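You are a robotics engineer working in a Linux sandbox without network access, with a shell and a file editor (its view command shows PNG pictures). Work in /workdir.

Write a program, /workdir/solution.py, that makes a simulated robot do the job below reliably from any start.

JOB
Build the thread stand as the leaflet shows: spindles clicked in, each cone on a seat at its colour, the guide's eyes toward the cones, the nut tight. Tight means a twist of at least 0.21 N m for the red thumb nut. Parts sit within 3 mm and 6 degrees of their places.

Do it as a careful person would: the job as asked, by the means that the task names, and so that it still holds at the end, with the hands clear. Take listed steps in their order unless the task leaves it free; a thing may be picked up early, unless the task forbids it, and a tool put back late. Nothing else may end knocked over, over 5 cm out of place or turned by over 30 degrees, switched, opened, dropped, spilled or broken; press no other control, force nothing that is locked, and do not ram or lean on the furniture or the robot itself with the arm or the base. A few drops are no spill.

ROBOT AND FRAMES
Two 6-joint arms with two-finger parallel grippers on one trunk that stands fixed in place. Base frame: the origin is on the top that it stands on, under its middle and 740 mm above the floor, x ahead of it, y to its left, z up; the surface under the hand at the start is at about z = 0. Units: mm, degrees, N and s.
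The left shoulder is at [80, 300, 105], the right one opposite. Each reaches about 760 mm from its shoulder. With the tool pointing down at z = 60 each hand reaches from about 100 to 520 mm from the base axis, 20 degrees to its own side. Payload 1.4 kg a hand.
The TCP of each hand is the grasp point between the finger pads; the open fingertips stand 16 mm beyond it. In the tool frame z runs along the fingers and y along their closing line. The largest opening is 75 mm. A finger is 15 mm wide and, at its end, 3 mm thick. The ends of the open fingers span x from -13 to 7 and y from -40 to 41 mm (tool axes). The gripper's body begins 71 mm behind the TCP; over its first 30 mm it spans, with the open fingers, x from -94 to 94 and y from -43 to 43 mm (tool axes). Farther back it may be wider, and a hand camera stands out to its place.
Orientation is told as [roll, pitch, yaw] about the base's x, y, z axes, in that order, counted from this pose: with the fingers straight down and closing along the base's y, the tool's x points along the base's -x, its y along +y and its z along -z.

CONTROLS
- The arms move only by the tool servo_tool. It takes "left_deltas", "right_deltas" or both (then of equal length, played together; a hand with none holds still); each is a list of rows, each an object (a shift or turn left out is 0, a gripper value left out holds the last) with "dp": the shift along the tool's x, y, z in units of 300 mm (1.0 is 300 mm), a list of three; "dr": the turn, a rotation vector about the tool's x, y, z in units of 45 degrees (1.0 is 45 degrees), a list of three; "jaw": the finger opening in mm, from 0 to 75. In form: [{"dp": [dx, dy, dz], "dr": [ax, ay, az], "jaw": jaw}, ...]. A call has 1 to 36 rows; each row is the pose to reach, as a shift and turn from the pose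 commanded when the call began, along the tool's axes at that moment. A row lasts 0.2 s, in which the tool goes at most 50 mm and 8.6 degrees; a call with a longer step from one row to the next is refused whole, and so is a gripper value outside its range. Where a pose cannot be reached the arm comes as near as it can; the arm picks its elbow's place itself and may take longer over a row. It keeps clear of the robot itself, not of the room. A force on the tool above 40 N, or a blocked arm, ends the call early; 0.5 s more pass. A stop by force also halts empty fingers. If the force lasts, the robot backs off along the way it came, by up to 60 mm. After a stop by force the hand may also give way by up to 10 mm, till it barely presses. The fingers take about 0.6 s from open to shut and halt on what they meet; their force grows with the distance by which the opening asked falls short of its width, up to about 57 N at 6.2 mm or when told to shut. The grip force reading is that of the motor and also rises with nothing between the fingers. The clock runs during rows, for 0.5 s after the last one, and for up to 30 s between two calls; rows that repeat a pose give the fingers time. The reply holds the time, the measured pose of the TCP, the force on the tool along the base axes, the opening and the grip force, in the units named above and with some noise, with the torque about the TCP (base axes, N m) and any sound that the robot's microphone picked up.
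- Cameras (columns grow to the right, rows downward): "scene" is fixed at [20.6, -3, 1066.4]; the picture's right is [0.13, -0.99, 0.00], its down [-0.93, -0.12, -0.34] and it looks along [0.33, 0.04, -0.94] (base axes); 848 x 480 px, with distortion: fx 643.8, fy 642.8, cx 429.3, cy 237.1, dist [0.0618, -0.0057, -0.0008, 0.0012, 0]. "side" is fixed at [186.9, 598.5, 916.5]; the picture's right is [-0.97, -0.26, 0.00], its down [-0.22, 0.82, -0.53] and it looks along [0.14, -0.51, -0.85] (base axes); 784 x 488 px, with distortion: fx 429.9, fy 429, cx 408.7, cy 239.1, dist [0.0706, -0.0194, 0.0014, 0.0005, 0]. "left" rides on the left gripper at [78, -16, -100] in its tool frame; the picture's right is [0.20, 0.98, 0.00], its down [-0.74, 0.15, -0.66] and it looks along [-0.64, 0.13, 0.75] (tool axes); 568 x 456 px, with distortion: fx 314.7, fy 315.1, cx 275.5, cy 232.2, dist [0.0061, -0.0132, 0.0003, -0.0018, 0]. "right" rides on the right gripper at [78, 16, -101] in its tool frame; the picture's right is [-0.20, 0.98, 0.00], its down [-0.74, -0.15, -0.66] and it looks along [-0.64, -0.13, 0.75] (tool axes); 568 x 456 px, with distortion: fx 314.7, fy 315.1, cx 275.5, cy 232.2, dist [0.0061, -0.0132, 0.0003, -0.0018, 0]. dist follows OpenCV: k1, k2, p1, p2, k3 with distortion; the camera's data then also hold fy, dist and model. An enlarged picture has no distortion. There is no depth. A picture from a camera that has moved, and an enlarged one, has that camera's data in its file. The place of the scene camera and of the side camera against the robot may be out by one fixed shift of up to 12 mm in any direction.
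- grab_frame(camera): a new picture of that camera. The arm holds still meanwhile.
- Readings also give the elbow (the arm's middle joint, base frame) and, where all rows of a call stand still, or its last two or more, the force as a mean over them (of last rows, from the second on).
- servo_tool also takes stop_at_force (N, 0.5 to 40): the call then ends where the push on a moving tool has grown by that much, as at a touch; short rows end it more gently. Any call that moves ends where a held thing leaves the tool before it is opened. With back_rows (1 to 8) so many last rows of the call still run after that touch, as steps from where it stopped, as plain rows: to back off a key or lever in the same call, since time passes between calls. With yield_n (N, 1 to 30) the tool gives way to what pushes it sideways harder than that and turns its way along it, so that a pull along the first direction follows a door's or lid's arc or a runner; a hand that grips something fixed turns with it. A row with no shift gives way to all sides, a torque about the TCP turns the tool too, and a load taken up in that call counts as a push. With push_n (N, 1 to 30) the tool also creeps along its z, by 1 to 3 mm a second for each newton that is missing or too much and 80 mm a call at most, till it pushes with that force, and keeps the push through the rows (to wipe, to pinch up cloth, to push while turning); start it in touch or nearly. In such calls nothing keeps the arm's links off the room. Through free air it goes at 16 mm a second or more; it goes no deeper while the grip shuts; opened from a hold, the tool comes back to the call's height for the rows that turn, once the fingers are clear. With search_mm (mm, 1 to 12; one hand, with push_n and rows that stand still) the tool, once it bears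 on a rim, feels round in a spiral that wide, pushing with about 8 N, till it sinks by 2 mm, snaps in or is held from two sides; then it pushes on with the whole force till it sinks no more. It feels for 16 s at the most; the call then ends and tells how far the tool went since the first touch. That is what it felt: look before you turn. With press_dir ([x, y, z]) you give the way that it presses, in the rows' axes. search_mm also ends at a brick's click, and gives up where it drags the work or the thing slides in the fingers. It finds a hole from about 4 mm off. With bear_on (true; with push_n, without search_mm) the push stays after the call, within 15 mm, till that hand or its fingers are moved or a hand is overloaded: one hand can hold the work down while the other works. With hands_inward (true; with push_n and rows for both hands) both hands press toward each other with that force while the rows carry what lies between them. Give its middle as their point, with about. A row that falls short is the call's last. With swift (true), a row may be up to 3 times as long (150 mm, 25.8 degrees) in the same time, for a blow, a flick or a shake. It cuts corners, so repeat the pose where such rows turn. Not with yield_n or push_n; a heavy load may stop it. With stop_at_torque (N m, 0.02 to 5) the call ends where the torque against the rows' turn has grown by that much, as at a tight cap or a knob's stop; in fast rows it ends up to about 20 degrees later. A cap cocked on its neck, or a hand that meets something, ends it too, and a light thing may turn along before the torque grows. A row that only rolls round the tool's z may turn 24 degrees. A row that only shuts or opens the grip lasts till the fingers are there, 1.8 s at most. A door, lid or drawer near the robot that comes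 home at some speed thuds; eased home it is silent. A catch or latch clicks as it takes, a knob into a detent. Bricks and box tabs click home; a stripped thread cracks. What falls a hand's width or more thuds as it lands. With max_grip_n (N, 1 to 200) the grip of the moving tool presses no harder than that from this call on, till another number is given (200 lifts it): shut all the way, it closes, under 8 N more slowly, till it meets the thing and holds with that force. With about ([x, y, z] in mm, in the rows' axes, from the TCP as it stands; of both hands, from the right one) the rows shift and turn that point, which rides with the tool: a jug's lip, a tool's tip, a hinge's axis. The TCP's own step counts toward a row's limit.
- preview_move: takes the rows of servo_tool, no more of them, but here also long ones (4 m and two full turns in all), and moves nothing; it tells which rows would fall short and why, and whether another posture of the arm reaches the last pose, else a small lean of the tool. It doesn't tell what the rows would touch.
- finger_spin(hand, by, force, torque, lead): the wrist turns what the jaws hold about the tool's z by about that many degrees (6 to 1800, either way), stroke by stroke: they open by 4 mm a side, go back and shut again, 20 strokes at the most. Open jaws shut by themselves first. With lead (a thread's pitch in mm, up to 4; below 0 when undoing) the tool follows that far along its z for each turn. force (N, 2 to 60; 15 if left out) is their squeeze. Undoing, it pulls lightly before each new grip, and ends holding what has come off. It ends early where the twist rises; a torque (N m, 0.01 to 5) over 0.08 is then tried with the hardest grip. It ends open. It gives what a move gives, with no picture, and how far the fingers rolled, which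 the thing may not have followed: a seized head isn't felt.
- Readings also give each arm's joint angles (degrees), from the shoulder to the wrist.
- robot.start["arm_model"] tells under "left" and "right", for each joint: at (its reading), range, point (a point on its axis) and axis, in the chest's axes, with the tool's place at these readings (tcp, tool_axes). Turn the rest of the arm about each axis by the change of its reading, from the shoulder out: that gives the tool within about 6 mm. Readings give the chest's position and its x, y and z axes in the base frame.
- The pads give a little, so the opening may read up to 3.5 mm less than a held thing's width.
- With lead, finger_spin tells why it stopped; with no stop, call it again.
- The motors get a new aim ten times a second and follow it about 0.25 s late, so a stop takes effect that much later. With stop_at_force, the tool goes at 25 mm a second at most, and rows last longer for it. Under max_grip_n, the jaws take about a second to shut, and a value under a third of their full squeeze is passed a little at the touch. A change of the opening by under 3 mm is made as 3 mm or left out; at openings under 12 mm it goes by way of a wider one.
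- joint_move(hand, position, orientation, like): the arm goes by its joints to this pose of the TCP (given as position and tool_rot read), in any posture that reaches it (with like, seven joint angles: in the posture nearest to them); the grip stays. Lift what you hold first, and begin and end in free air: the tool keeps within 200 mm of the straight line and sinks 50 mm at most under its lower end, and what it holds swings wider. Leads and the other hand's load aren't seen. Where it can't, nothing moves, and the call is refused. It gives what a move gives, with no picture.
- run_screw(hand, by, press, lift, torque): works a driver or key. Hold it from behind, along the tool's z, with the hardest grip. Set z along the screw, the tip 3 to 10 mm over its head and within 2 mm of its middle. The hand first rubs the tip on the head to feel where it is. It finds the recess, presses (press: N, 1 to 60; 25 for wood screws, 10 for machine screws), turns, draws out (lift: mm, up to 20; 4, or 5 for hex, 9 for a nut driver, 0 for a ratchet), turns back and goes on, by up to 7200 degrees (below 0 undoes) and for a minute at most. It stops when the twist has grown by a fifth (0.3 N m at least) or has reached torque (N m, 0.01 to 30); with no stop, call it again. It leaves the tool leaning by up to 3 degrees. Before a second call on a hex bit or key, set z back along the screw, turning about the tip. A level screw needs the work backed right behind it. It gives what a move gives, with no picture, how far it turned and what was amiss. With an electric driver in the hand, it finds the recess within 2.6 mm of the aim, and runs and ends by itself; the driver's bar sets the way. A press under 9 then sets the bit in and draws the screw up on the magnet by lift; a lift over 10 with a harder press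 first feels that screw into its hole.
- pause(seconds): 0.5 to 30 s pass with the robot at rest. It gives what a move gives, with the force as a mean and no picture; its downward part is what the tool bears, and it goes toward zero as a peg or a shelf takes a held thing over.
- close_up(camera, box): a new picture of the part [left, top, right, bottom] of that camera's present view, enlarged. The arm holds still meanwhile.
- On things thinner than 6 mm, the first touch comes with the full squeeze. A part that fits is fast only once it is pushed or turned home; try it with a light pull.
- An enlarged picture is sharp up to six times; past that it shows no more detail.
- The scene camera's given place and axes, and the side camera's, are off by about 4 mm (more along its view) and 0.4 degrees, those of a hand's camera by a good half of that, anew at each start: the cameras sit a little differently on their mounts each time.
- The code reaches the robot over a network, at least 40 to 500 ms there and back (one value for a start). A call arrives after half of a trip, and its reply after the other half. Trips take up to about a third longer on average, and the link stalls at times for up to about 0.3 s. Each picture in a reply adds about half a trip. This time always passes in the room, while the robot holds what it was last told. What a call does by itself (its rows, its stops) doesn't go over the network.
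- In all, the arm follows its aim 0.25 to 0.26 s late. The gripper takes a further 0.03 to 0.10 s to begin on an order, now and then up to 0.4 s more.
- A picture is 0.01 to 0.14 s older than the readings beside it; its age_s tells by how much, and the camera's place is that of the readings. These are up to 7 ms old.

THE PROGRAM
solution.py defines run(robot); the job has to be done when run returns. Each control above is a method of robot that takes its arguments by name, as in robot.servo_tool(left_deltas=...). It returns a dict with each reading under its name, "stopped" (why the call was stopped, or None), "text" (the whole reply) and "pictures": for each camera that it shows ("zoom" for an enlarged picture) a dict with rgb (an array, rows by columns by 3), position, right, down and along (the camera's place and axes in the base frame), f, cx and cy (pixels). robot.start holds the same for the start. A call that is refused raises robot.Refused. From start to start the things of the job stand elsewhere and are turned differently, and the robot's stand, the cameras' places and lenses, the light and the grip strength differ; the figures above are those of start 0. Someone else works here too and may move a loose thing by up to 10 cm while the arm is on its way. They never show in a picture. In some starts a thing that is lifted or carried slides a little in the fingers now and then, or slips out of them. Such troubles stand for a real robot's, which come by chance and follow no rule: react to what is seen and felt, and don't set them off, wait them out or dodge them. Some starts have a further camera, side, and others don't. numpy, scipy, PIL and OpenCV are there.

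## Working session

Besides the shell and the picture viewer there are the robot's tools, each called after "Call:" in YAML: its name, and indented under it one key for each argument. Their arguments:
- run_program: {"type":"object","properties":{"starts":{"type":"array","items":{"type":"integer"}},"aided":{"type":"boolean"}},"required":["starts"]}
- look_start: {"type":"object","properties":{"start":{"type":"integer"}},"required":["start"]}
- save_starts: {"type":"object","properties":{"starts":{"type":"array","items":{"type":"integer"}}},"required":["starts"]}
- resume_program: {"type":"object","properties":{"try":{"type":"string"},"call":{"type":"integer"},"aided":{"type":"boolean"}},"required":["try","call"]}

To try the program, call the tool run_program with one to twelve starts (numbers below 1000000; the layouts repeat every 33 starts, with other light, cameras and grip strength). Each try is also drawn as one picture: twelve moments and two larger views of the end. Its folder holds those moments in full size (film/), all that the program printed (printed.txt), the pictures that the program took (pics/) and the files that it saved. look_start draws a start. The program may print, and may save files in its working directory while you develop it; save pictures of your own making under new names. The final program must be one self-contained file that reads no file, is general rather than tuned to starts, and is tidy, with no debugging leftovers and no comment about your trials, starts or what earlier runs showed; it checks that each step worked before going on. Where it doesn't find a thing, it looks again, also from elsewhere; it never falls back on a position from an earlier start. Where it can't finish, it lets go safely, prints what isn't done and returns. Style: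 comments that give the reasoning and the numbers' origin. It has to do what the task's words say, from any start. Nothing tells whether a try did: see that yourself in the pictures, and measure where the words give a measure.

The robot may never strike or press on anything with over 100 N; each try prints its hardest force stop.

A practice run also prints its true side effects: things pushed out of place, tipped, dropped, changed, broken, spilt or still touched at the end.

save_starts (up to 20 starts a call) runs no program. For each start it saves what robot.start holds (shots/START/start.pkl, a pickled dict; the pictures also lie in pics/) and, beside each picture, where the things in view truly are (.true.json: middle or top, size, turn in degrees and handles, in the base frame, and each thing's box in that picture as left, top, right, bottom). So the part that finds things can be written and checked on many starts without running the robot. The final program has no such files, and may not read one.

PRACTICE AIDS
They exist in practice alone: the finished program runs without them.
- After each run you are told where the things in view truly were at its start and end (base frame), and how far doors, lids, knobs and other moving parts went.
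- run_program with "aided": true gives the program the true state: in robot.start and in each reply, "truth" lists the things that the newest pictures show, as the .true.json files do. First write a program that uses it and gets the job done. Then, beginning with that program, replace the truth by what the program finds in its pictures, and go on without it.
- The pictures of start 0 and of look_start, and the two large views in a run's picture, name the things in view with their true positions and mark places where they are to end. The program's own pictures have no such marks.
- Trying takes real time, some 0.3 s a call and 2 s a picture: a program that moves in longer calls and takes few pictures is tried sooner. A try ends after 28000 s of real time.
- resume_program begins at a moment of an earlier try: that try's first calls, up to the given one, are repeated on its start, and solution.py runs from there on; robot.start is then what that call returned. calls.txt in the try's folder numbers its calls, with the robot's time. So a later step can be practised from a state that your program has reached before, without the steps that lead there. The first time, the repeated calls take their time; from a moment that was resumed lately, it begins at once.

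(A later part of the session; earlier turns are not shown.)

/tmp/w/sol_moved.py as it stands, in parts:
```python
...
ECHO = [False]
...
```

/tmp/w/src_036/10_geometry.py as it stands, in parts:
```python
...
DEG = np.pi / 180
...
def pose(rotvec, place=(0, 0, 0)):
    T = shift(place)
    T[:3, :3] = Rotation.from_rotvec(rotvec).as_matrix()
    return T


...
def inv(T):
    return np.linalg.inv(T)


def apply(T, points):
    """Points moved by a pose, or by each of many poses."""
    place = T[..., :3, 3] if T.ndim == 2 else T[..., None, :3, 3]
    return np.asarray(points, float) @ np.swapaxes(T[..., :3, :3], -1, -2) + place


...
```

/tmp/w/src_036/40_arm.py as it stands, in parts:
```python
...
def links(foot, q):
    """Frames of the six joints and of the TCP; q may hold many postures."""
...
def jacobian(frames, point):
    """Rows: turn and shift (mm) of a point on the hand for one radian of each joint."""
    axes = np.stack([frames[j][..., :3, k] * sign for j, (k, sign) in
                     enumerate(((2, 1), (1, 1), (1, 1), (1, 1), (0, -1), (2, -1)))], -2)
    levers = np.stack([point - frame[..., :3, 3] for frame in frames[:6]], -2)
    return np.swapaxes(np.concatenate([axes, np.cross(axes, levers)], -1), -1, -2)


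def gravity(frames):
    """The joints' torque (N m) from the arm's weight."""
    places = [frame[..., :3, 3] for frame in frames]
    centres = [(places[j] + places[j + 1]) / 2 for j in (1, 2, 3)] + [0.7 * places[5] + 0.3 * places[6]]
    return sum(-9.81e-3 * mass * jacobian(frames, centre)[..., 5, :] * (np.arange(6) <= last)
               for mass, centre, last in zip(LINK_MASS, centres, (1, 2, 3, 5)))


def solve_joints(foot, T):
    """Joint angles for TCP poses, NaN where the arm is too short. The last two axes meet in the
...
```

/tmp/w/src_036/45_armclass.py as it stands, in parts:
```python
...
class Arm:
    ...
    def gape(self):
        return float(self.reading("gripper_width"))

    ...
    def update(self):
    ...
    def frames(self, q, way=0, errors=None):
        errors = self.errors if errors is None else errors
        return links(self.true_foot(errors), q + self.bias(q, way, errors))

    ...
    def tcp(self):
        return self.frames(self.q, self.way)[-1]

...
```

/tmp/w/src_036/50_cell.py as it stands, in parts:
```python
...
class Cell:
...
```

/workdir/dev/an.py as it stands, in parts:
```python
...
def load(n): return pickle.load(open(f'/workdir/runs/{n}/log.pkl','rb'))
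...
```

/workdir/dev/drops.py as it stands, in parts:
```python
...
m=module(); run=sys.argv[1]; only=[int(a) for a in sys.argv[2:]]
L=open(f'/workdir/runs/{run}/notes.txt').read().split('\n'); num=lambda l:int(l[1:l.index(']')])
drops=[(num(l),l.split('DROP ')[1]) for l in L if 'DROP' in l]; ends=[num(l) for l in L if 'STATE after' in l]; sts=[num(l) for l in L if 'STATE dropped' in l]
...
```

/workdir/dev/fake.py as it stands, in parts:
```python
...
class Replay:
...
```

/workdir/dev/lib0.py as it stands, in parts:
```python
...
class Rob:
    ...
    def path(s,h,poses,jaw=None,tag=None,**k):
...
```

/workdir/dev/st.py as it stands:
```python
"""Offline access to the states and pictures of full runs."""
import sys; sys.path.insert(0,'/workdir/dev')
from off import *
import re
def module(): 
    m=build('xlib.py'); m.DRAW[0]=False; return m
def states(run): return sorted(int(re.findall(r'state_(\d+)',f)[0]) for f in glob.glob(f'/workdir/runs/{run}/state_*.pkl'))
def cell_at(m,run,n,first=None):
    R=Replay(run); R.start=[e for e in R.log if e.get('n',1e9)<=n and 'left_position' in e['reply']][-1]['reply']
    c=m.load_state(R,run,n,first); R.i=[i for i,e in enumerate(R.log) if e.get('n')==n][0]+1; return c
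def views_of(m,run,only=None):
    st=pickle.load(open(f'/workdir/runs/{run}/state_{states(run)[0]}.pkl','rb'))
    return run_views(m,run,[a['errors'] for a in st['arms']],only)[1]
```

View /workdir/dev/m1.png

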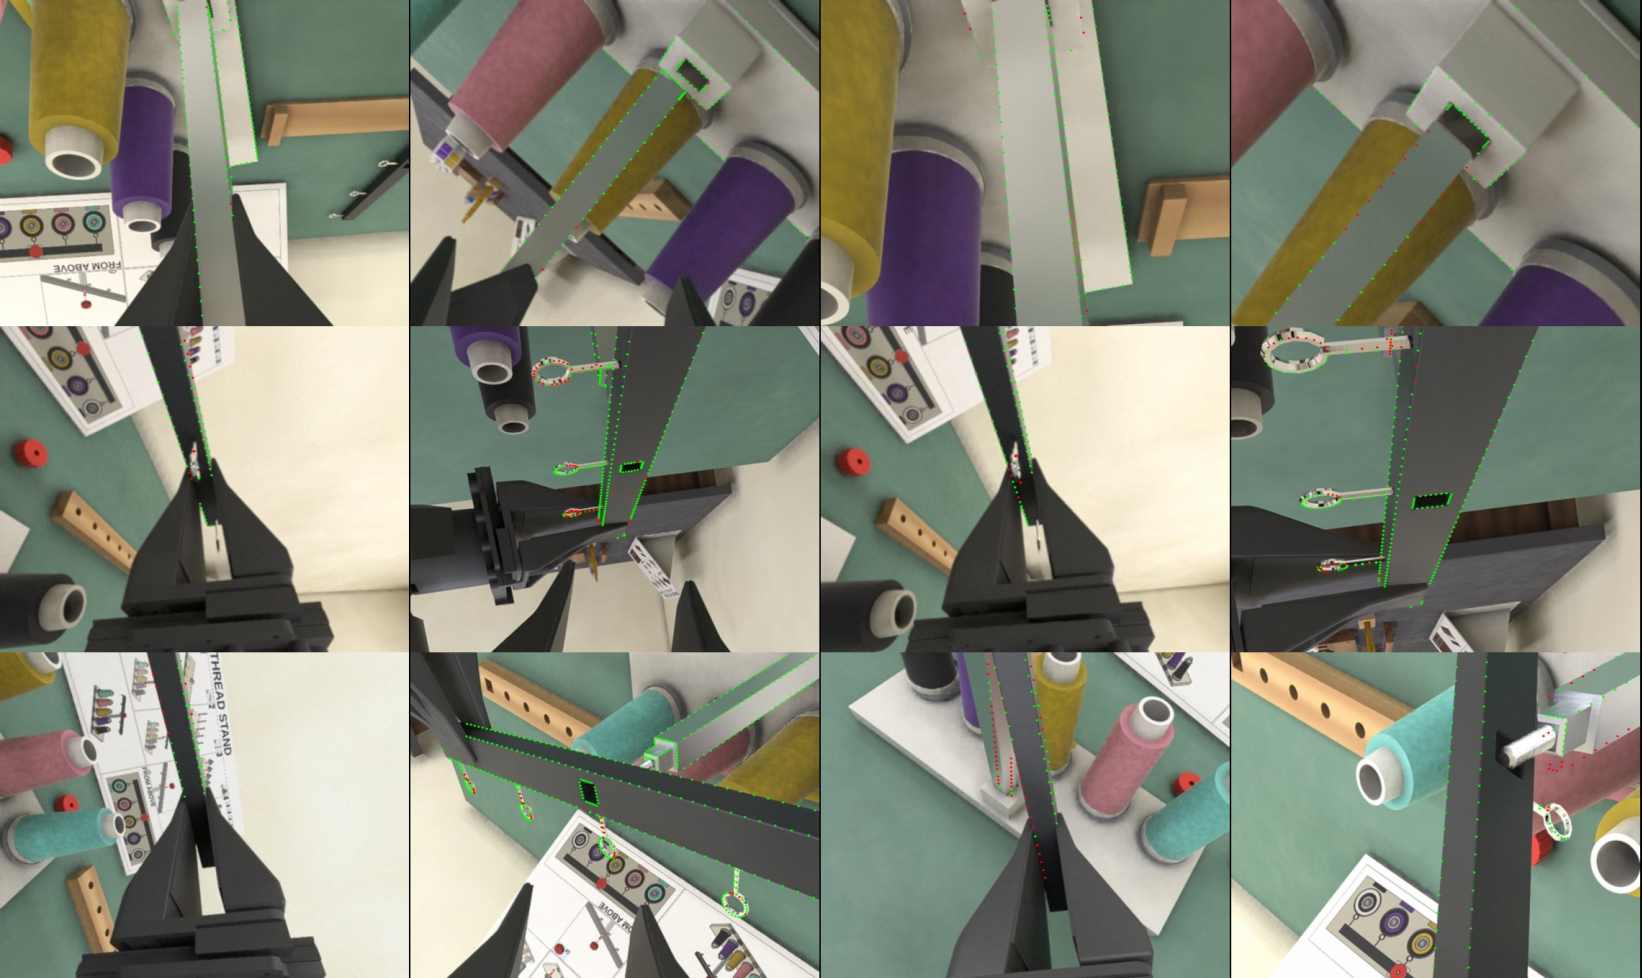

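View /workdir/dev/m2.png

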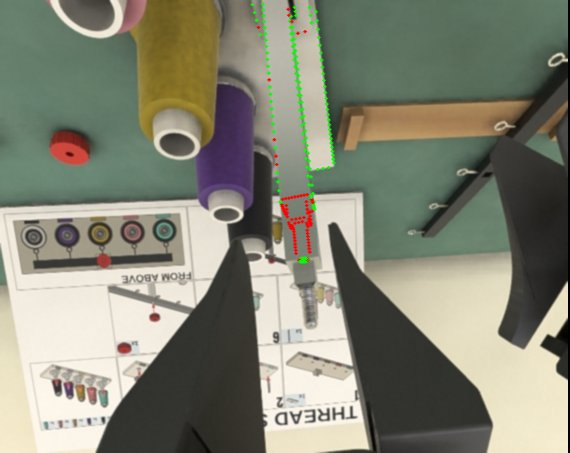

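```bash
cd /workdir; awk -F'[][]' '$2>=495 && $2<=545' runs/036_start88/notes.txt | grep -v "^ " | grep -v likely | sed -E 's/ +/ /g' | cut -c1-250 | head -30; echo;  awk -F'[][]' '$2>=372 && $2<=410' runs/036_start70/notes.txt | grep -v "^ " | sed -E 's/ +/ /g' | cut -c1-250 | head -24; python3 - <<'EOF'
import re,glob,numpy as np
np.set_printoptions(precision=1,suppress=True,linewidth=200)
D={}
for f in sorted(glob.glob('/workdir/runs/03[346]_*/notes.txt')):
    last=None
    for l in open(f):
        if '] down ' in l: last=float(re.findall(r'mm\[([^]]*)\]',l)[0].split()[2]) if 'mm[' in l else None
        if '] measure <' in l:
            name=l.split('<')[1].split(' [')[0].split()[-1]; z=float(re.findall(r'mm\[([^]]*)\]',l)[0].split()[2]); s=re.findall(r'sup ([0-9.]+)/(\d+)',l)
            D.setdefault(name,[]).append((np.nan if last is None else last,z,float(s[0][0]),int(s[0][1]))); last=None
for k,v in D.items():
    v=np.array(v); print(k,len(v),'down',np.sort(v[:,0])[[0,len(v)//2]],np.sort(v[:,0])[-5:],'measure',np.sort(v[:,1])[:2],np.sort(v[:,1])[-5:],'sup',100*np.sort(v[:,2])[:6],'seen',np.sort(v[:,3])[:4])
EOF
```

```text
[497] work <mast [ 206.5 -215.3 52.8] lean 0.5 yaw -18.3 sup 0.97/143> <base [ 247.5 -227.3 0.2] lean 0.0 yaw 72.0 sup 0.95/100> rot[0.68 0.14 0.11] mm[-0.34 0.15 -0.69] rot[-0.04 -0.02 0.11] mm[-0.14 -0.66 0.2 ] ov_067.jpg
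[501] lined up rot[-0.36 -0.07 -0.04] mm[-0.2 -0.18 -0.54]
[503] work <mast [ 209.1 -215.5 44. ] lean 0.4 yaw -18.2 sup 0.94/118> <base [ 247. -227.6 -0.9] lean 0.2 yaw 72.4 sup 0.92/73> rot[-0.01 0.01 -0.08] mm[-0.15 -0.38 0.4 ] rot[-0.17 0.13 0.58] mm[-0.68 -0.98 -0.94] ov_068.jpg
[503] lined up rot[-0.25 -0.21 -0.59] mm[0.27 0.06 0.93]
[504] enter [ 0.18 -0.09 -4.71] [0. 0. 1.]
[505] lower [-0.11 -0.6 8.62] [0.9 0.9 1.5]
[506] lower [-0.82 -0.03 1.1 ] [-0.1 -2.9 3.3]
[507] down rot[-0.01 0.54 -0.05] mm[-2.4 -0.19 -0.45] [-0.8 -0.7 3.3]
[511] measure <mast [ 208.9 -215.3 20.9] lean 0.8 yaw 72.6 sup 0.66/119> <base [ 246.8 -227.6 -0.1] lean 0.1 yaw 72.2 sup 0.95/58> rot[0.04 0.68 0.49] mm[ 0.11 0.1 14.38] ov_069.jpg
[511] TROUBLE the mast sits 14 mm too high Traceback (most recent call last):
[511] PLAN mast 1.63 [('right', 14, 20)]
[515] inspect <mast [ 204.9 -224.5 20.7] lean 0.5 yaw 67.6 sup 0.43/87> rot[ 0.24 0.49 -4.23] mm[ -4.76 -10.32 -0.18] rot[ 0.35 -0.45 0.71] mm[ 0.83 -0.48 -0.18] 467 ov_070.jpg
[516] at grip rot[ 0.22 -0.3 0.27] mm[-0.62 0.02 0.83]
[517] shut 13.10 57.4 rot[ 0.23 -0.23 0.1 ] mm[-0.77 0.04 0.62]
[518] lifted 13.10 [-0.5 -0.6 -5.3]
[523] work <mast [ 211.3 -207.8 42.4] lean 1.2 yaw 71.4 sup 0.92/170> <base [ 247.7 -227.2 0.9] lean 0.0 yaw 72.1 sup 0.94/95> rot[-0.5 0.28 -0.34] mm[ 2.97 9.01 -12.51] rot[-0.05 -0.01 0.22] mm[ 0. -0.61 0.87] ov_071.jpg
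[531] lined up rot[ 0.06 -0.1 -0.06] mm[-0.28 0.04 1.57]
[533] work <mast [ 210.4 -212.3 41.7] lean 2.3 yaw 72.2 sup 0.70/89> <base [ 248.8 -227.9 0.3] lean 0.1 yaw 72.1 sup 0.93/71> rot[ 2.08 -0.85 0.18] mm[ 1.11 2.58 -4.71] rot[-0.07 0.06 0.27] mm[ 1.11 -1.28 0.32] ov_072.jpg
[537] lined up rot[-0.32 0.08 -0.02] mm[-0.23 -0.43 0.84]
[538] enter [ 0.71 0.99 -4.05] [1. 0.7 2.1]
[539] lower [ 0.45 1.18 10.43] [0.9 2.8 2.2]
[540] lower [-0.28 1.41 1.34] [ 1.6 -0.3 2.5]
[541] down rot[ 0.29 -0.02 0.12] mm[-0.82 1.36 0.84] [-1.1 -0.6 2.4]
[545] measure <mast [ 210.9 -215.7 6.3] lean 0.2 yaw 72.3 sup 0.88/154> <base [ 248.7 -228. -0.1] lean 0.0 yaw 72.0 sup 0.97/60> rot[-0.09 0.21 0.28] mm[ 0.2 -0.07 -0.11] ov_073.jpg

[372] shut 23.90 25.4 rot[-0.06 0.16 -0.06] mm[-0.57 1.22 -0.72]
[373] lifted 23.90 [-0.5 0. -1.6]
[376] work <seat [356.1 4.1 113. ] lean 0.5 yaw 178.6 sup 0.83/101> <base [376.7 -68. 0.5] lean 0.2 yaw -91.1 sup 0.88/246> rot[-0.22 0.09 0.06] mm[-0.65 0.03 -0.57] rot[ 0.02 -0.2 -0.07] mm[ 0.49 -0.29 0.52] ov_046.jpg
[378] lined up rot[-0.1 0.07 0.06] mm[ 0.03 0.21 -0.58]
[379] enter [-0.1 -0.38 -9.25] [2.2 3.2 1.2]
[380] lower [-0.26 -0.26 53.73] [ 0.3 -0.9 2.1]
[381] lower [-0.96 0.66 32.19] [ 0.6 -0.1 2.2]
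[382] lower [-0.33 0.86 11.12] [-0.8 1.3 1.4]
[383] lower [-0.38 0.23 0.06] [0.3 1.1 1.7]
[384] down rot[0.17 0.13 0.04] mm[-1.25 0.35 -1.41] [-1.1 -2. 3.8]
[388] measure <seat [357.3 3.2 26.3] lean 2.0 yaw -91.1 sup 0.61/72> <base [376.7 -67.9 0.5] lean 0.1 yaw -91.1 sup 0.92/267> rot[-0.25 -1.84 -0. ] mm[ 1.27 -1.3 4.78] ov_047.jpg
[388] TROUBLE the seat sits 5 mm too high Traceback (most recent call last):
[390] PLAN seat 4.54 [('left', 25, 10)]
[395] inspect <seat [353.2 4.3 22.9] lean 0.1 yaw -91.0 sup 0.71/89> rot[-0.02 -0.11 0.11] mm[-2.34 -0.36 -2.87] rot[0.04 0.51 0.06] mm[-0.17 0.13 1.95] 255 ov_048.jpg
[397] inspect <seat [353.3 4.4 22.6] lean 0.1 yaw -91.0 sup 0.75/93> rot[0.05 0.06 0. ] mm[ 0.1 0.04 -0.34] rot[ 0.08 0.41 -0.02] mm[-0.55 -0.33 0.95] 236 ov_049.jpg
[398] at grip rot[-0.21 -0.22 0.14] mm[0.64 0.63 1.14]
[399] shut 24.30 25.0 rot[-0.16 -0.06 -0.11] mm[ 1.26 0.61 -1.81]
[400] lifted 24.30 [-4.6 3.9 -2.7]
[402] work <seat [360.7 2.1 116.1] lean 0.6 yaw -121.0 sup 0.94/108> <base [376.2 -67.2 0.4] lean 0.2 yaw -91.0 sup 0.94/410> rot[-0.05 -0.3 -0.02] mm[ 2.72 -1.69 -2.36] rot[0.18 0.15 0.08] mm[-0.03 0.51 0.37] ov_050.jpg
[405] lined up rot[-0.05 -0.1 0.05] mm[-0.25 -0.72 -0.06]
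[406] enter [ -0.51 -0.78 -13.02] [ 2.6 -3.8 2.5]
[407] lower [ 0.22 0.12 47.65] [ 2.4 -3.7 1.3]
[408] lower [ 1.05 0.01 28.7 ] [ 2.7 -2.1 1.1]
[409] lower [1.11 0.05 7.3 ] [ 1.6 -1.1 1.1]
spindle 79 down [0.3 nan] [nan nan nan nan nan] measure [-1.2 -1.1] [0.5 0.6 0.6 0.7 1.7] sup [70. 81. 83. 83. 84. 85.] seen [ 69.  91. 103. 103.]
seat 75 down [-1.5 -0.7] [-0.1  0.2  0.3  0.4  1.3] measure [-0.7 -0.6] [-0.   0.   0.   0.   4.8] sup [61. 66. 71. 73. 75. 77.] seen [72. 80. 87. 89.]
cone 68 down [-2.6 -1. ] [-0.1 -0.1  0.1  0.1  5. ] measure [-1.2 -1.1] [0.1 0.3 0.4 0.4 0.6] sup [83. 86. 86. 88. 88. 89.] seen [137. 186. 192. 196.]
mast 14 down [-3.9  0.4] [ 0.6  0.6  0.7  0.8 27.5] measure [-1.5 -1.2] [-0.5 -0.1 -0.   2.9 14.4] sup [54. 58. 66. 72. 81. 83.] seen [ 76.  95. 100. 111.]
bar 12 down [-2.3 -1.1] [-1.  -0.8 -0.8 -0.7 -0.4] measure [-0.9 -0.4] [0.3 0.4 0.9 1.1 1.4] sup [65. 68. 68. 70. 70. 74.] seen [42. 43. 51. 53.]
```

```bash
cd /workdir; cat > /tmp/w/d1.py <<'EOF'
import sys; sys.path.insert(0,'/workdir/dev')
from st import *
m=module(); m.ECHO[0]=False; DEG=m.DEG; np.set_printoptions(precision=2,suppress=True,linewidth=200,sign=' ')
run,name,lo,hi=sys.argv[1],sys.argv[2],int(sys.argv[3]),int(sys.argv[4]); drop=float(sys.argv[5])
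st=pickle.load(open(f'/workdir/runs/{run}/state_{states(run)[0]}.pkl','rb'))
R=Replay(run); c=m.Cell(R)
for a,s in zip(c.arms,st['arms']): a.errors=s['errors']
aims={a.name:m.links(a.foot,a.q)[-1] for a in c.arms}; q0=None
for e in R.log:
    if 'refused' in e: continue
    if 'left_position' in e['reply']: c.reply=e['reply']; [a.update() for a in c.arms]
    if e['name']=='joint_move': aims[e['args']['hand']]=m.pose(m.Rotation.from_euler('xyz',e['args']['orientation'],degrees=True).as_rotvec(),e['args']['position'])@m.TOOL_DOWN
    for a in c.arms:
        d=e['args'].get(a.name+'_deltas')
        if d:
            aims[a.name]=aims[a.name]@m.pose(np.array(d[-1]['dr'])*45*DEG,np.array(d[-1]['dp'])*300)
            if a.name==name and lo<=e['n']<=hi:
                aim=m.solve_joints(a.foot,aims[name])
                if q0 is None: q0=a.q.copy(); pt=m.apply(m.inv(a.tcp()),a.tcp()[:3,3]-m.UP*drop); p0=m.apply(a.tcp(),pt); print('q',q0/DEG); print(m.jacobian(a.frames(a.q),p0)[3:]*DEG)
                print(e['n'],len(d),'q',(a.q-q0)/DEG,'lead',(aim-a.q)/DEG,'pt',m.apply(a.tcp(),pt)-p0)
EOF
python3 /tmp/w/d1.py 036_start68 right 554 579 125; python3 - <<'EOF'
import re,glob,numpy as np
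np.set_printoptions(precision=1,suppress=True,linewidth=200)
for g in ('033','034','036'):
  D={}
  for f in sorted(glob.glob(f'/workdir/runs/{g}_*/notes.txt')):
    for l in open(f):
        if '] work <' in l: n=int(l[1:l.index(']')]); name=l.split('<')[1].split(' [')[0].split()[-1]; first=True
        if '] lined up' in l: D.setdefault(name,[[],[]])[0].append(int(l[1:l.index(']')])-n)
        if '] enter ' in l and first: v=[float(x) for x in l.split('enter [')[1].split(']')[0].split()]; D[name][1].append(np.hypot(*v[:2])); first=False
  for k,(a,b) in D.items(): print(g,k,'calls',np.bincount(a),'lateral after entering',np.percentile(b,[50,75,90,100]))
EOF
```

```text
q [ 44.08  13.02  60.51  74.5   13.89  29.5 ]
[[-4.58  0.5  -2.71 -4.31  3.15 -0.58]
 [ 5.23  0.41 -2.72 -4.25 -3.52  1.97]
 [-0.06 -6.59 -5.55 -1.74  0.36  0.04]]
554 20 q [ 0.  0.  0.  0.  0.  0.] lead [-0.07  0.91 -0.86 -0.27  0.14  0.25] pt [ 0.  0.  0.]
555 5 q [ -0.06   2.54  17.55 -12.42   0.03   0.1 ] lead [-0.32  0.78 -0.7  -0.16 -0.02 -0.15] pt [ -3.67  -4.63 -95.96]
560 4 q [ -0.76   2.54  19.8  -14.35  -0.11  -0.37] lead [-0.01 -0.53  0.15 -0.9   0.12  0.03] pt [  -2.05   -7.78 -106.11]
561 3 q [ -0.47   2.36  19.98 -15.    -0.09  -0.32] lead [ 0.37 -0.54 -0.87 -0.7   0.44  0.49] pt [   0.36   -5.61 -105.42]
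562 3 q [ -0.17   2.32  19.89 -14.37   0.2    0.16] lead [ 0.26 -0.5  -1.3  -0.06  0.26  0.25] pt [  -2.64   -6.36 -105.27]
563 3 q [ -0.52   2.36  19.31 -14.55  -0.4   -0.38] lead [-0.15 -0.54 -1.04 -0.58  0.04  0.  ] pt [  -0.86   -2.73 -102.41]
564 2 q [ -0.5    2.28  19.39 -14.8   -0.09  -0.31] lead [-0.17 -0.46 -1.13 -0.46  0.38 -0.07] pt [   0.63   -2.71 -102.1 ]
565 2 q [ -0.51   2.23  19.38 -14.66  -0.08  -0.35] lead [-0.16 -0.41 -1.11  0.24  0.54 -0.03] pt [   0.19   -3.25 -101.81]
566 2 q [ -0.53   2.24  19.33 -14.65  -0.05  -0.37] lead [-0.14 -0.42 -1.07 -0.4   0.66 -0.01] pt [   0.46   -3.27 -101.65]
567 2 q [ -0.55   2.24  19.32 -14.66  -0.07  -0.38] lead [-0.12 -0.42 -1.05 -0.4   0.78 -0.  ] pt [   0.59   -3.28 -101.57]
570 3 q [ -0.67   2.79  17.87 -12.42  -0.52  -0.2 ] lead [-0.31  0.97 -1.65  0.41 -0.2   0.35] pt [ -4.67  -6.67 -99.4 ]
571 3 q [ -0.84   3.57  17.15 -12.51  -0.36  -0.1 ] lead [-0.26  0.79 -1.65 -0.3   0.33  0.3 ] pt [  -1.01   -5.29 -100.68]
572 3 q [ -0.63   3.48  16.94 -12.48  -0.38   0.1 ] lead [ 0.1  -0.5  -1.44 -0.34  0.35  0.1 ] pt [ -0.36  -4.17 -99.07]
573 2 q [ -0.72   3.47  16.89 -12.5   -0.4    0.09] lead [ 0.19 -0.5  -1.38 -0.51  0.36  0.11] pt [ -0.1   -3.81 -98.73]
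574 2 q [ -0.69   3.47  16.83 -12.46  -0.41   0.06] lead [ 0.16 -0.49 -1.32 -0.68  0.38  0.14] pt [ -0.04  -3.76 -98.43]
575 2 q [ -0.66   3.46  16.59 -12.46  -0.39   0.09] lead [ 0.14 -0.48 -1.09 -0.79  0.36  0.11] pt [  0.94  -2.85 -97.13]
576 2 q [ -0.6    3.46  16.6  -12.4   -0.39   0.08] lead [ 0.07 -0.49 -1.1   0.38  0.36  0.12] pt [  0.67  -3.18 -97.26]
577 7 q [ -0.46   2.68  19.61 -14.29  -0.2   -0.14] lead [ 0.16 -0.12 -0.04 -0.71  0.17 -0.25] pt [  -2.08   -6.66 -106.34]
578 7 q [ -0.47   0.33  23.27 -17.31  -0.3   -0.74] lead [ 0.16  1.85  1.62 -2.56 -0.37  0.35] pt [  -1.44   -7.07 -107.69]
579 8 q [ -0.65   1.98  20.87 -15.35  -0.3   -0.71] lead [ 0.04  2.15 -0.43  1.06 -0.53  0.6 ] pt [  -1.69   -7.14 -107.2 ]
033 spindle calls [13  4  4  2  4  2  3  2  4  6] lateral after entering [0.6 0.8 0.9 2.3]
033 seat calls [ 0 11  4  1  0  1  1  1] lateral after entering [0.5 0.7 0.8 0.9]
033 cone calls [0 0 6 5 0 1 1] lateral after entering [1.3 2.3 3.4 3.7]
033 mast calls [1 0 0 0 0 0 0 1 1 1] lateral after entering [0.5 0.6 0.6 0.7]
033 bar calls [2 1 0 0 1 1 0 1 2] lateral after entering [1.  1.8 1.8 1.8]
033 nut calls [1 1 1 1] lateral after entering [1.1 1.2 1.3 1.3]
034 spindle calls [20  3  9  9  3  5  1  5  5  2] lateral after entering [0.7 0.9 1.1 1.6]
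034 seat calls [ 0 19  2  3  1] lateral after entering [0.5 0.8 0.9 0.9]
034 cone calls [ 0  0 11  7  5  1  0  0  1] lateral after entering [0.9 1.5 1.9 2.8]
034 mast calls [0 2 0 0 1 1 0 1 3 4] lateral after entering [0.8 1.3 2.1 2.7]
034 bar calls [ 0  0  0  2  5  0  1  0  6 10] lateral after entering [1.  1.7 2.3 2.8]
034 nut calls [3 4 0 1 0 1 0 0 1] lateral after entering [0.8 0.8 1.1 1.3]
036 spindle calls [14  4 11  5  7  4  5  2  2  6  6] lateral after entering [0.7 0.9 1.  2.7]
036 seat calls [ 0 11 10  6  2  0  1  0  0  0  1] lateral after entering [0.6 0.8 1.  1.2]
036 cone calls [ 0  0 12  5  5  5  1  0  1  0  1] lateral after entering [2.  2.7 3.4 4.4]
036 mast calls [1 0 1 0 3 1 2 1 3 0 2] lateral after entering [0.7 1.1 2.4 4.2]
036 bar calls [0 3 3 0 3 0 0 1 2 6 6] lateral after entering [0.7 1.4 2.2 2.5]
036 nut calls [1 0 3 4 0 1 0 1 0 1 1] lateral after entering [0.8 1.1 4.6 7.9]
```

```bash
cd /workdir; cat > /tmp/w/d2.py <<'EOF'
import sys; sys.path.insert(0,'/workdir/dev')
from st import *
m=module(); m.ECHO[0]=False; DEG=m.DEG
out={}
for run in sys.argv[1:]:
    R=Replay(run); c=m.Cell(R); notes=open(f'/workdir/runs/{run}/notes.txt').read().split('\n')
    skip={int(l[1:l.index(']')]) for l in notes if l.startswith('[') and l.split()[1] in('press','down','swing','shut','enter','lower','|')}
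    aims={a.name:m.links(a.foot,a.q)[-1] for a in c.arms}
    for e in R.log:
        if 'refused' in e: continue
        before=[a.q.copy() for a in c.arms]
        if 'left_position' in e['reply']: c.reply=e['reply']; [a.update() for a in c.arms]
        if e['name']=='joint_move': aims[e['args']['hand']]=m.pose(m.Rotation.from_euler('xyz',e['args']['orientation'],degrees=True).as_rotvec(),e['args']['position'])@m.TOOL_DOWN
        for a,q0 in zip(c.arms,before):
            d=e['args'].get(a.name+'_deltas')
            if d:
                P=m.solve_joints(a.foot,np.array([aims[a.name]]+[aims[a.name]@m.pose(np.array(r['dr'])*45*DEG,np.array(r['dp'])*300) for r in d]))
                aims[a.name]=aims[a.name]@m.pose(np.array(d[-1]['dr'])*45*DEG,np.array(d[-1]['dp'])*300)
                out.setdefault((run,a.name),[]).append(dict(n=e['n'],P=P,q0=q0,q=a.q.copy(),g=m.gravity(m.links(a.foot,a.q)),skip=e['n'] in skip or e['n']+1 in skip and False,gape=a.gape()))
pickle.dump(out,open('/tmp/w/leads.pkl','wb'))
EOF
python3 /tmp/w/d2.py 036_start{88,66,68,70,77,79} 034_start{54,75,45,50,113}; cat > /tmp/w/d3.py <<'EOF'
import pickle,numpy as np
from scipy.optimize import least_squares
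np.set_printoptions(precision=2,suppress=True,linewidth=200,sign=' ')
D=pickle.load(open('/tmp/w/leads.pkl','rb')); DEG=np.pi/180; F=np.array([0.24,0.5,0.48,0.45,0.42,0.33])
import cv2
mad=lambda r:1.48*np.median(np.abs(r))
for j in range(6):
    C=[];S=[]
    for k,L in D.items():
        X=[];y=[]
        for r in L:
            P=r['P'][:,j]/DEG; dq=(r['q'][j]-r['q0'][j])/DEG; st=np.diff(P)
            if r['skip'] or len(P)>12 or len(P)<4 or not np.isfinite(P).all() or abs(dq)<0.4 or (st*np.sign(dq)<-0.02).any() or np.abs(st).max()>3: continue
            s=np.sign(dq); g=r['g'][j]; X.append([s,s*abs(g),g,1]); y.append(P[-1]-r['q'][j]/DEG)
        X,y=np.array(X),np.array(y)
        if len(y)<25: continue
        c=least_squares(lambda c:np.r_[(X@c-y)/.15,c*.3],np.zeros(4),loss='soft_l1').x; C.append(c); S.append((len(y),mad(y-X[:,0]*F[j]),mad(y-X@c),np.abs(X[:,2]).mean()))
    print('J',j+1,len(C),'coef mean',np.mean(C,0),'sd',np.std(C,0),'n,base,fit,|g|',np.mean(S,0))
EOF
python3 /tmp/w/d3.py
```

```text
J 1 17 coef mean [ 0.22 -0.    0.    0.01] sd [ 0.05  0.    0.    0.07] n,base,fit,|g| [ 52.12   0.18   0.17   0.  ]
J 2 20 coef mean [ 0.21  0.06 -0.01  0.01] sd [ 0.1   0.02  0.01  0.11] n,base,fit,|g| [ 78.45   0.36   0.24   6.15]
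J 3 20 coef mean [ 0.2   0.06 -0.05  0.16] sd [ 0.78  0.14  0.14  0.75] n,base,fit,|g| [ 80.45   0.39   0.32   5.44]
J 4 20 coef mean [ 0.35  0.19 -0.13 -0.02] sd [ 0.1   0.14  0.2   0.11] n,base,fit,|g| [ 86.4    0.33   0.28   0.53]
J 5 18 coef mean [ 0.29  0.66 -0.29 -0.01] sd [ 0.07  0.47  0.34  0.07] n,base,fit,|g| [ 52.94   0.25   0.19   0.11]
J 6 18 coef mean [ 0.31 -0.99 -0.81  0.  ] sd [ 0.06  3.16  1.55  0.07] n,base,fit,|g| [ 51.72   0.26   0.23   0.03]
```

```bash
cd /workdir; grep -n "def lay_on_table" -B8 -A14 src/55_finding.py; grep -n "class Lost" -B8 -A10 src/10_geometry.py; grep -n "def look_over" -A26 src/55_finding.py
```

```text
164-def lying(thing):
165-    """How a thing may differ from where it was found. Only the bar may lie off the table top."""
166-    cov = spread(np.eye(4), (0.01, 0.01, 3), (6, 6, 0.2))
167-    if thing.shape is BAR:
168-        cov += spread(thing.T, (1, 4, 4), (0, 0, 0)) + spread(np.eye(4), (0, 0, 0), (0, 0, 7))
169-    return cov
170-
171-
172:def lay_on_table(thing):
173-    thing.T = shift(-UP * min(apply(thing.T, thing.shape.corners)[:, 2].min(), 0)) @ thing.T
174-
175-
176-TABLE, WORK_AREA = ((40, -720), (800, 720)), ((110, -680), (640, 680))
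177-END_FOR_END = turn(2, [0, np.pi])
178-
179-
180-def bar_rolls(*degrees):
181-    return [shift(5.8 * UP) @ flip @ turn(0, roll * DEG) @ shift(-5.8 * UP) for roll in degrees for flip in END_FOR_END]
182-
183-
184-def find_rack(survey, known):
185-    """The rack with the five spindles and the mast, which stand in it 42 mm apart. They tell it
186-    from the bar's wooden rest. Bright steel mirrors the table, so only its edges show."""
20-class Trouble(Exception):
21-    """A step did not work; the caller may look again and retry."""
22-
23-
24-class Stopped(Trouble):
25-    """A move ended early."""
26-
27-
28:class Lost(Trouble):
29-    """A thing is not where it was seen last, or it has left the fingers."""
30-
31-    def __init__(self, thing, what):
32-        super().__init__(f"the {thing.name} {what}")
33-        thing.lost = True
34-
35-
36-def unit(v):
37-    v = np.asarray(v, float)
38-    return v / np.maximum(np.linalg.norm(v, axis=-1, keepdims=True), 1e-12)
56:def look_over(cell, low, high, times):
57-    """Takes pictures from above till each point of an area that a hand can reach is in so many."""
58-    points = np.array([(x, y, 10.0) for x in np.arange(low[0], high[0], 25) for y in np.arange(low[1], high[1], 25)])
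59-    reaches = np.array([np.linalg.norm(points - arm.foot[:3, 3], axis=1) for arm in cell.arms])
60-    lacking = times * ((reaches.min(0) > 80) & (reaches.min(0) < 640) & (np.linalg.norm(points, axis=1) > 110))
61-    views = []
62-    for arm, reach in zip(cell.arms, reaches):
63-        mine = (reach <= reaches.min(0)) | bool(cell.other(arm).held)
64-        if not (lacking * mine).any():
65-            continue
66-        postures = np.vstack([cell.outlooks(arm, target, (300, 560), (50, 88), count=1000)
67-                              for target in cell.random.choice(points[lacking * mine > 0], 40)])
68-        postures = np.array(list(itertools.islice(cell.free(arm, cell.random.permutation(postures)), 300)))
69-        covers = np.array([cell.sight(arm, q, points, cell.standing(), 680) for q in postures])
70-        while len(postures):
71-            gains = covers @ (np.maximum(lacking, 0) * mine)
72-            k = np.argmax(gains / (2 + np.abs(postures - arm.q).max(1)))
73-            if gains[k] < 4 + 0.008 * len(points):
74-                break
75-            rows = cell.route(arm, postures[k], tries=6)
76-            if rows is not None:
77-                arm.follow(rows)
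78-                views.append(cell.view(arm))
79-                views[-1].blockers += [each.held.at(each.held.T) for each in cell.arms if each.held]
80-                lacking = lacking - covers[k]
81-            covers[k] = False
82-        cell.park(arm)
```

```bash
cd /workdir; wc -l src/*
```

```text
   160 src/10_geometry.py
   217 src/20_shapes.py
   255 src/30_vision.py
    76 src/40_arm.py
   210 src/45_armclass.py
   231 src/50_cell.py
   262 src/55_finding.py
    81 src/60_calibrate.py
   303 src/65_planning.py
   221 src/70_handling.py
   162 src/80_fitting.py
   179 src/85_nut.py
   160 src/88_mending.py
   146 src/90_job.py
  2663 total
```

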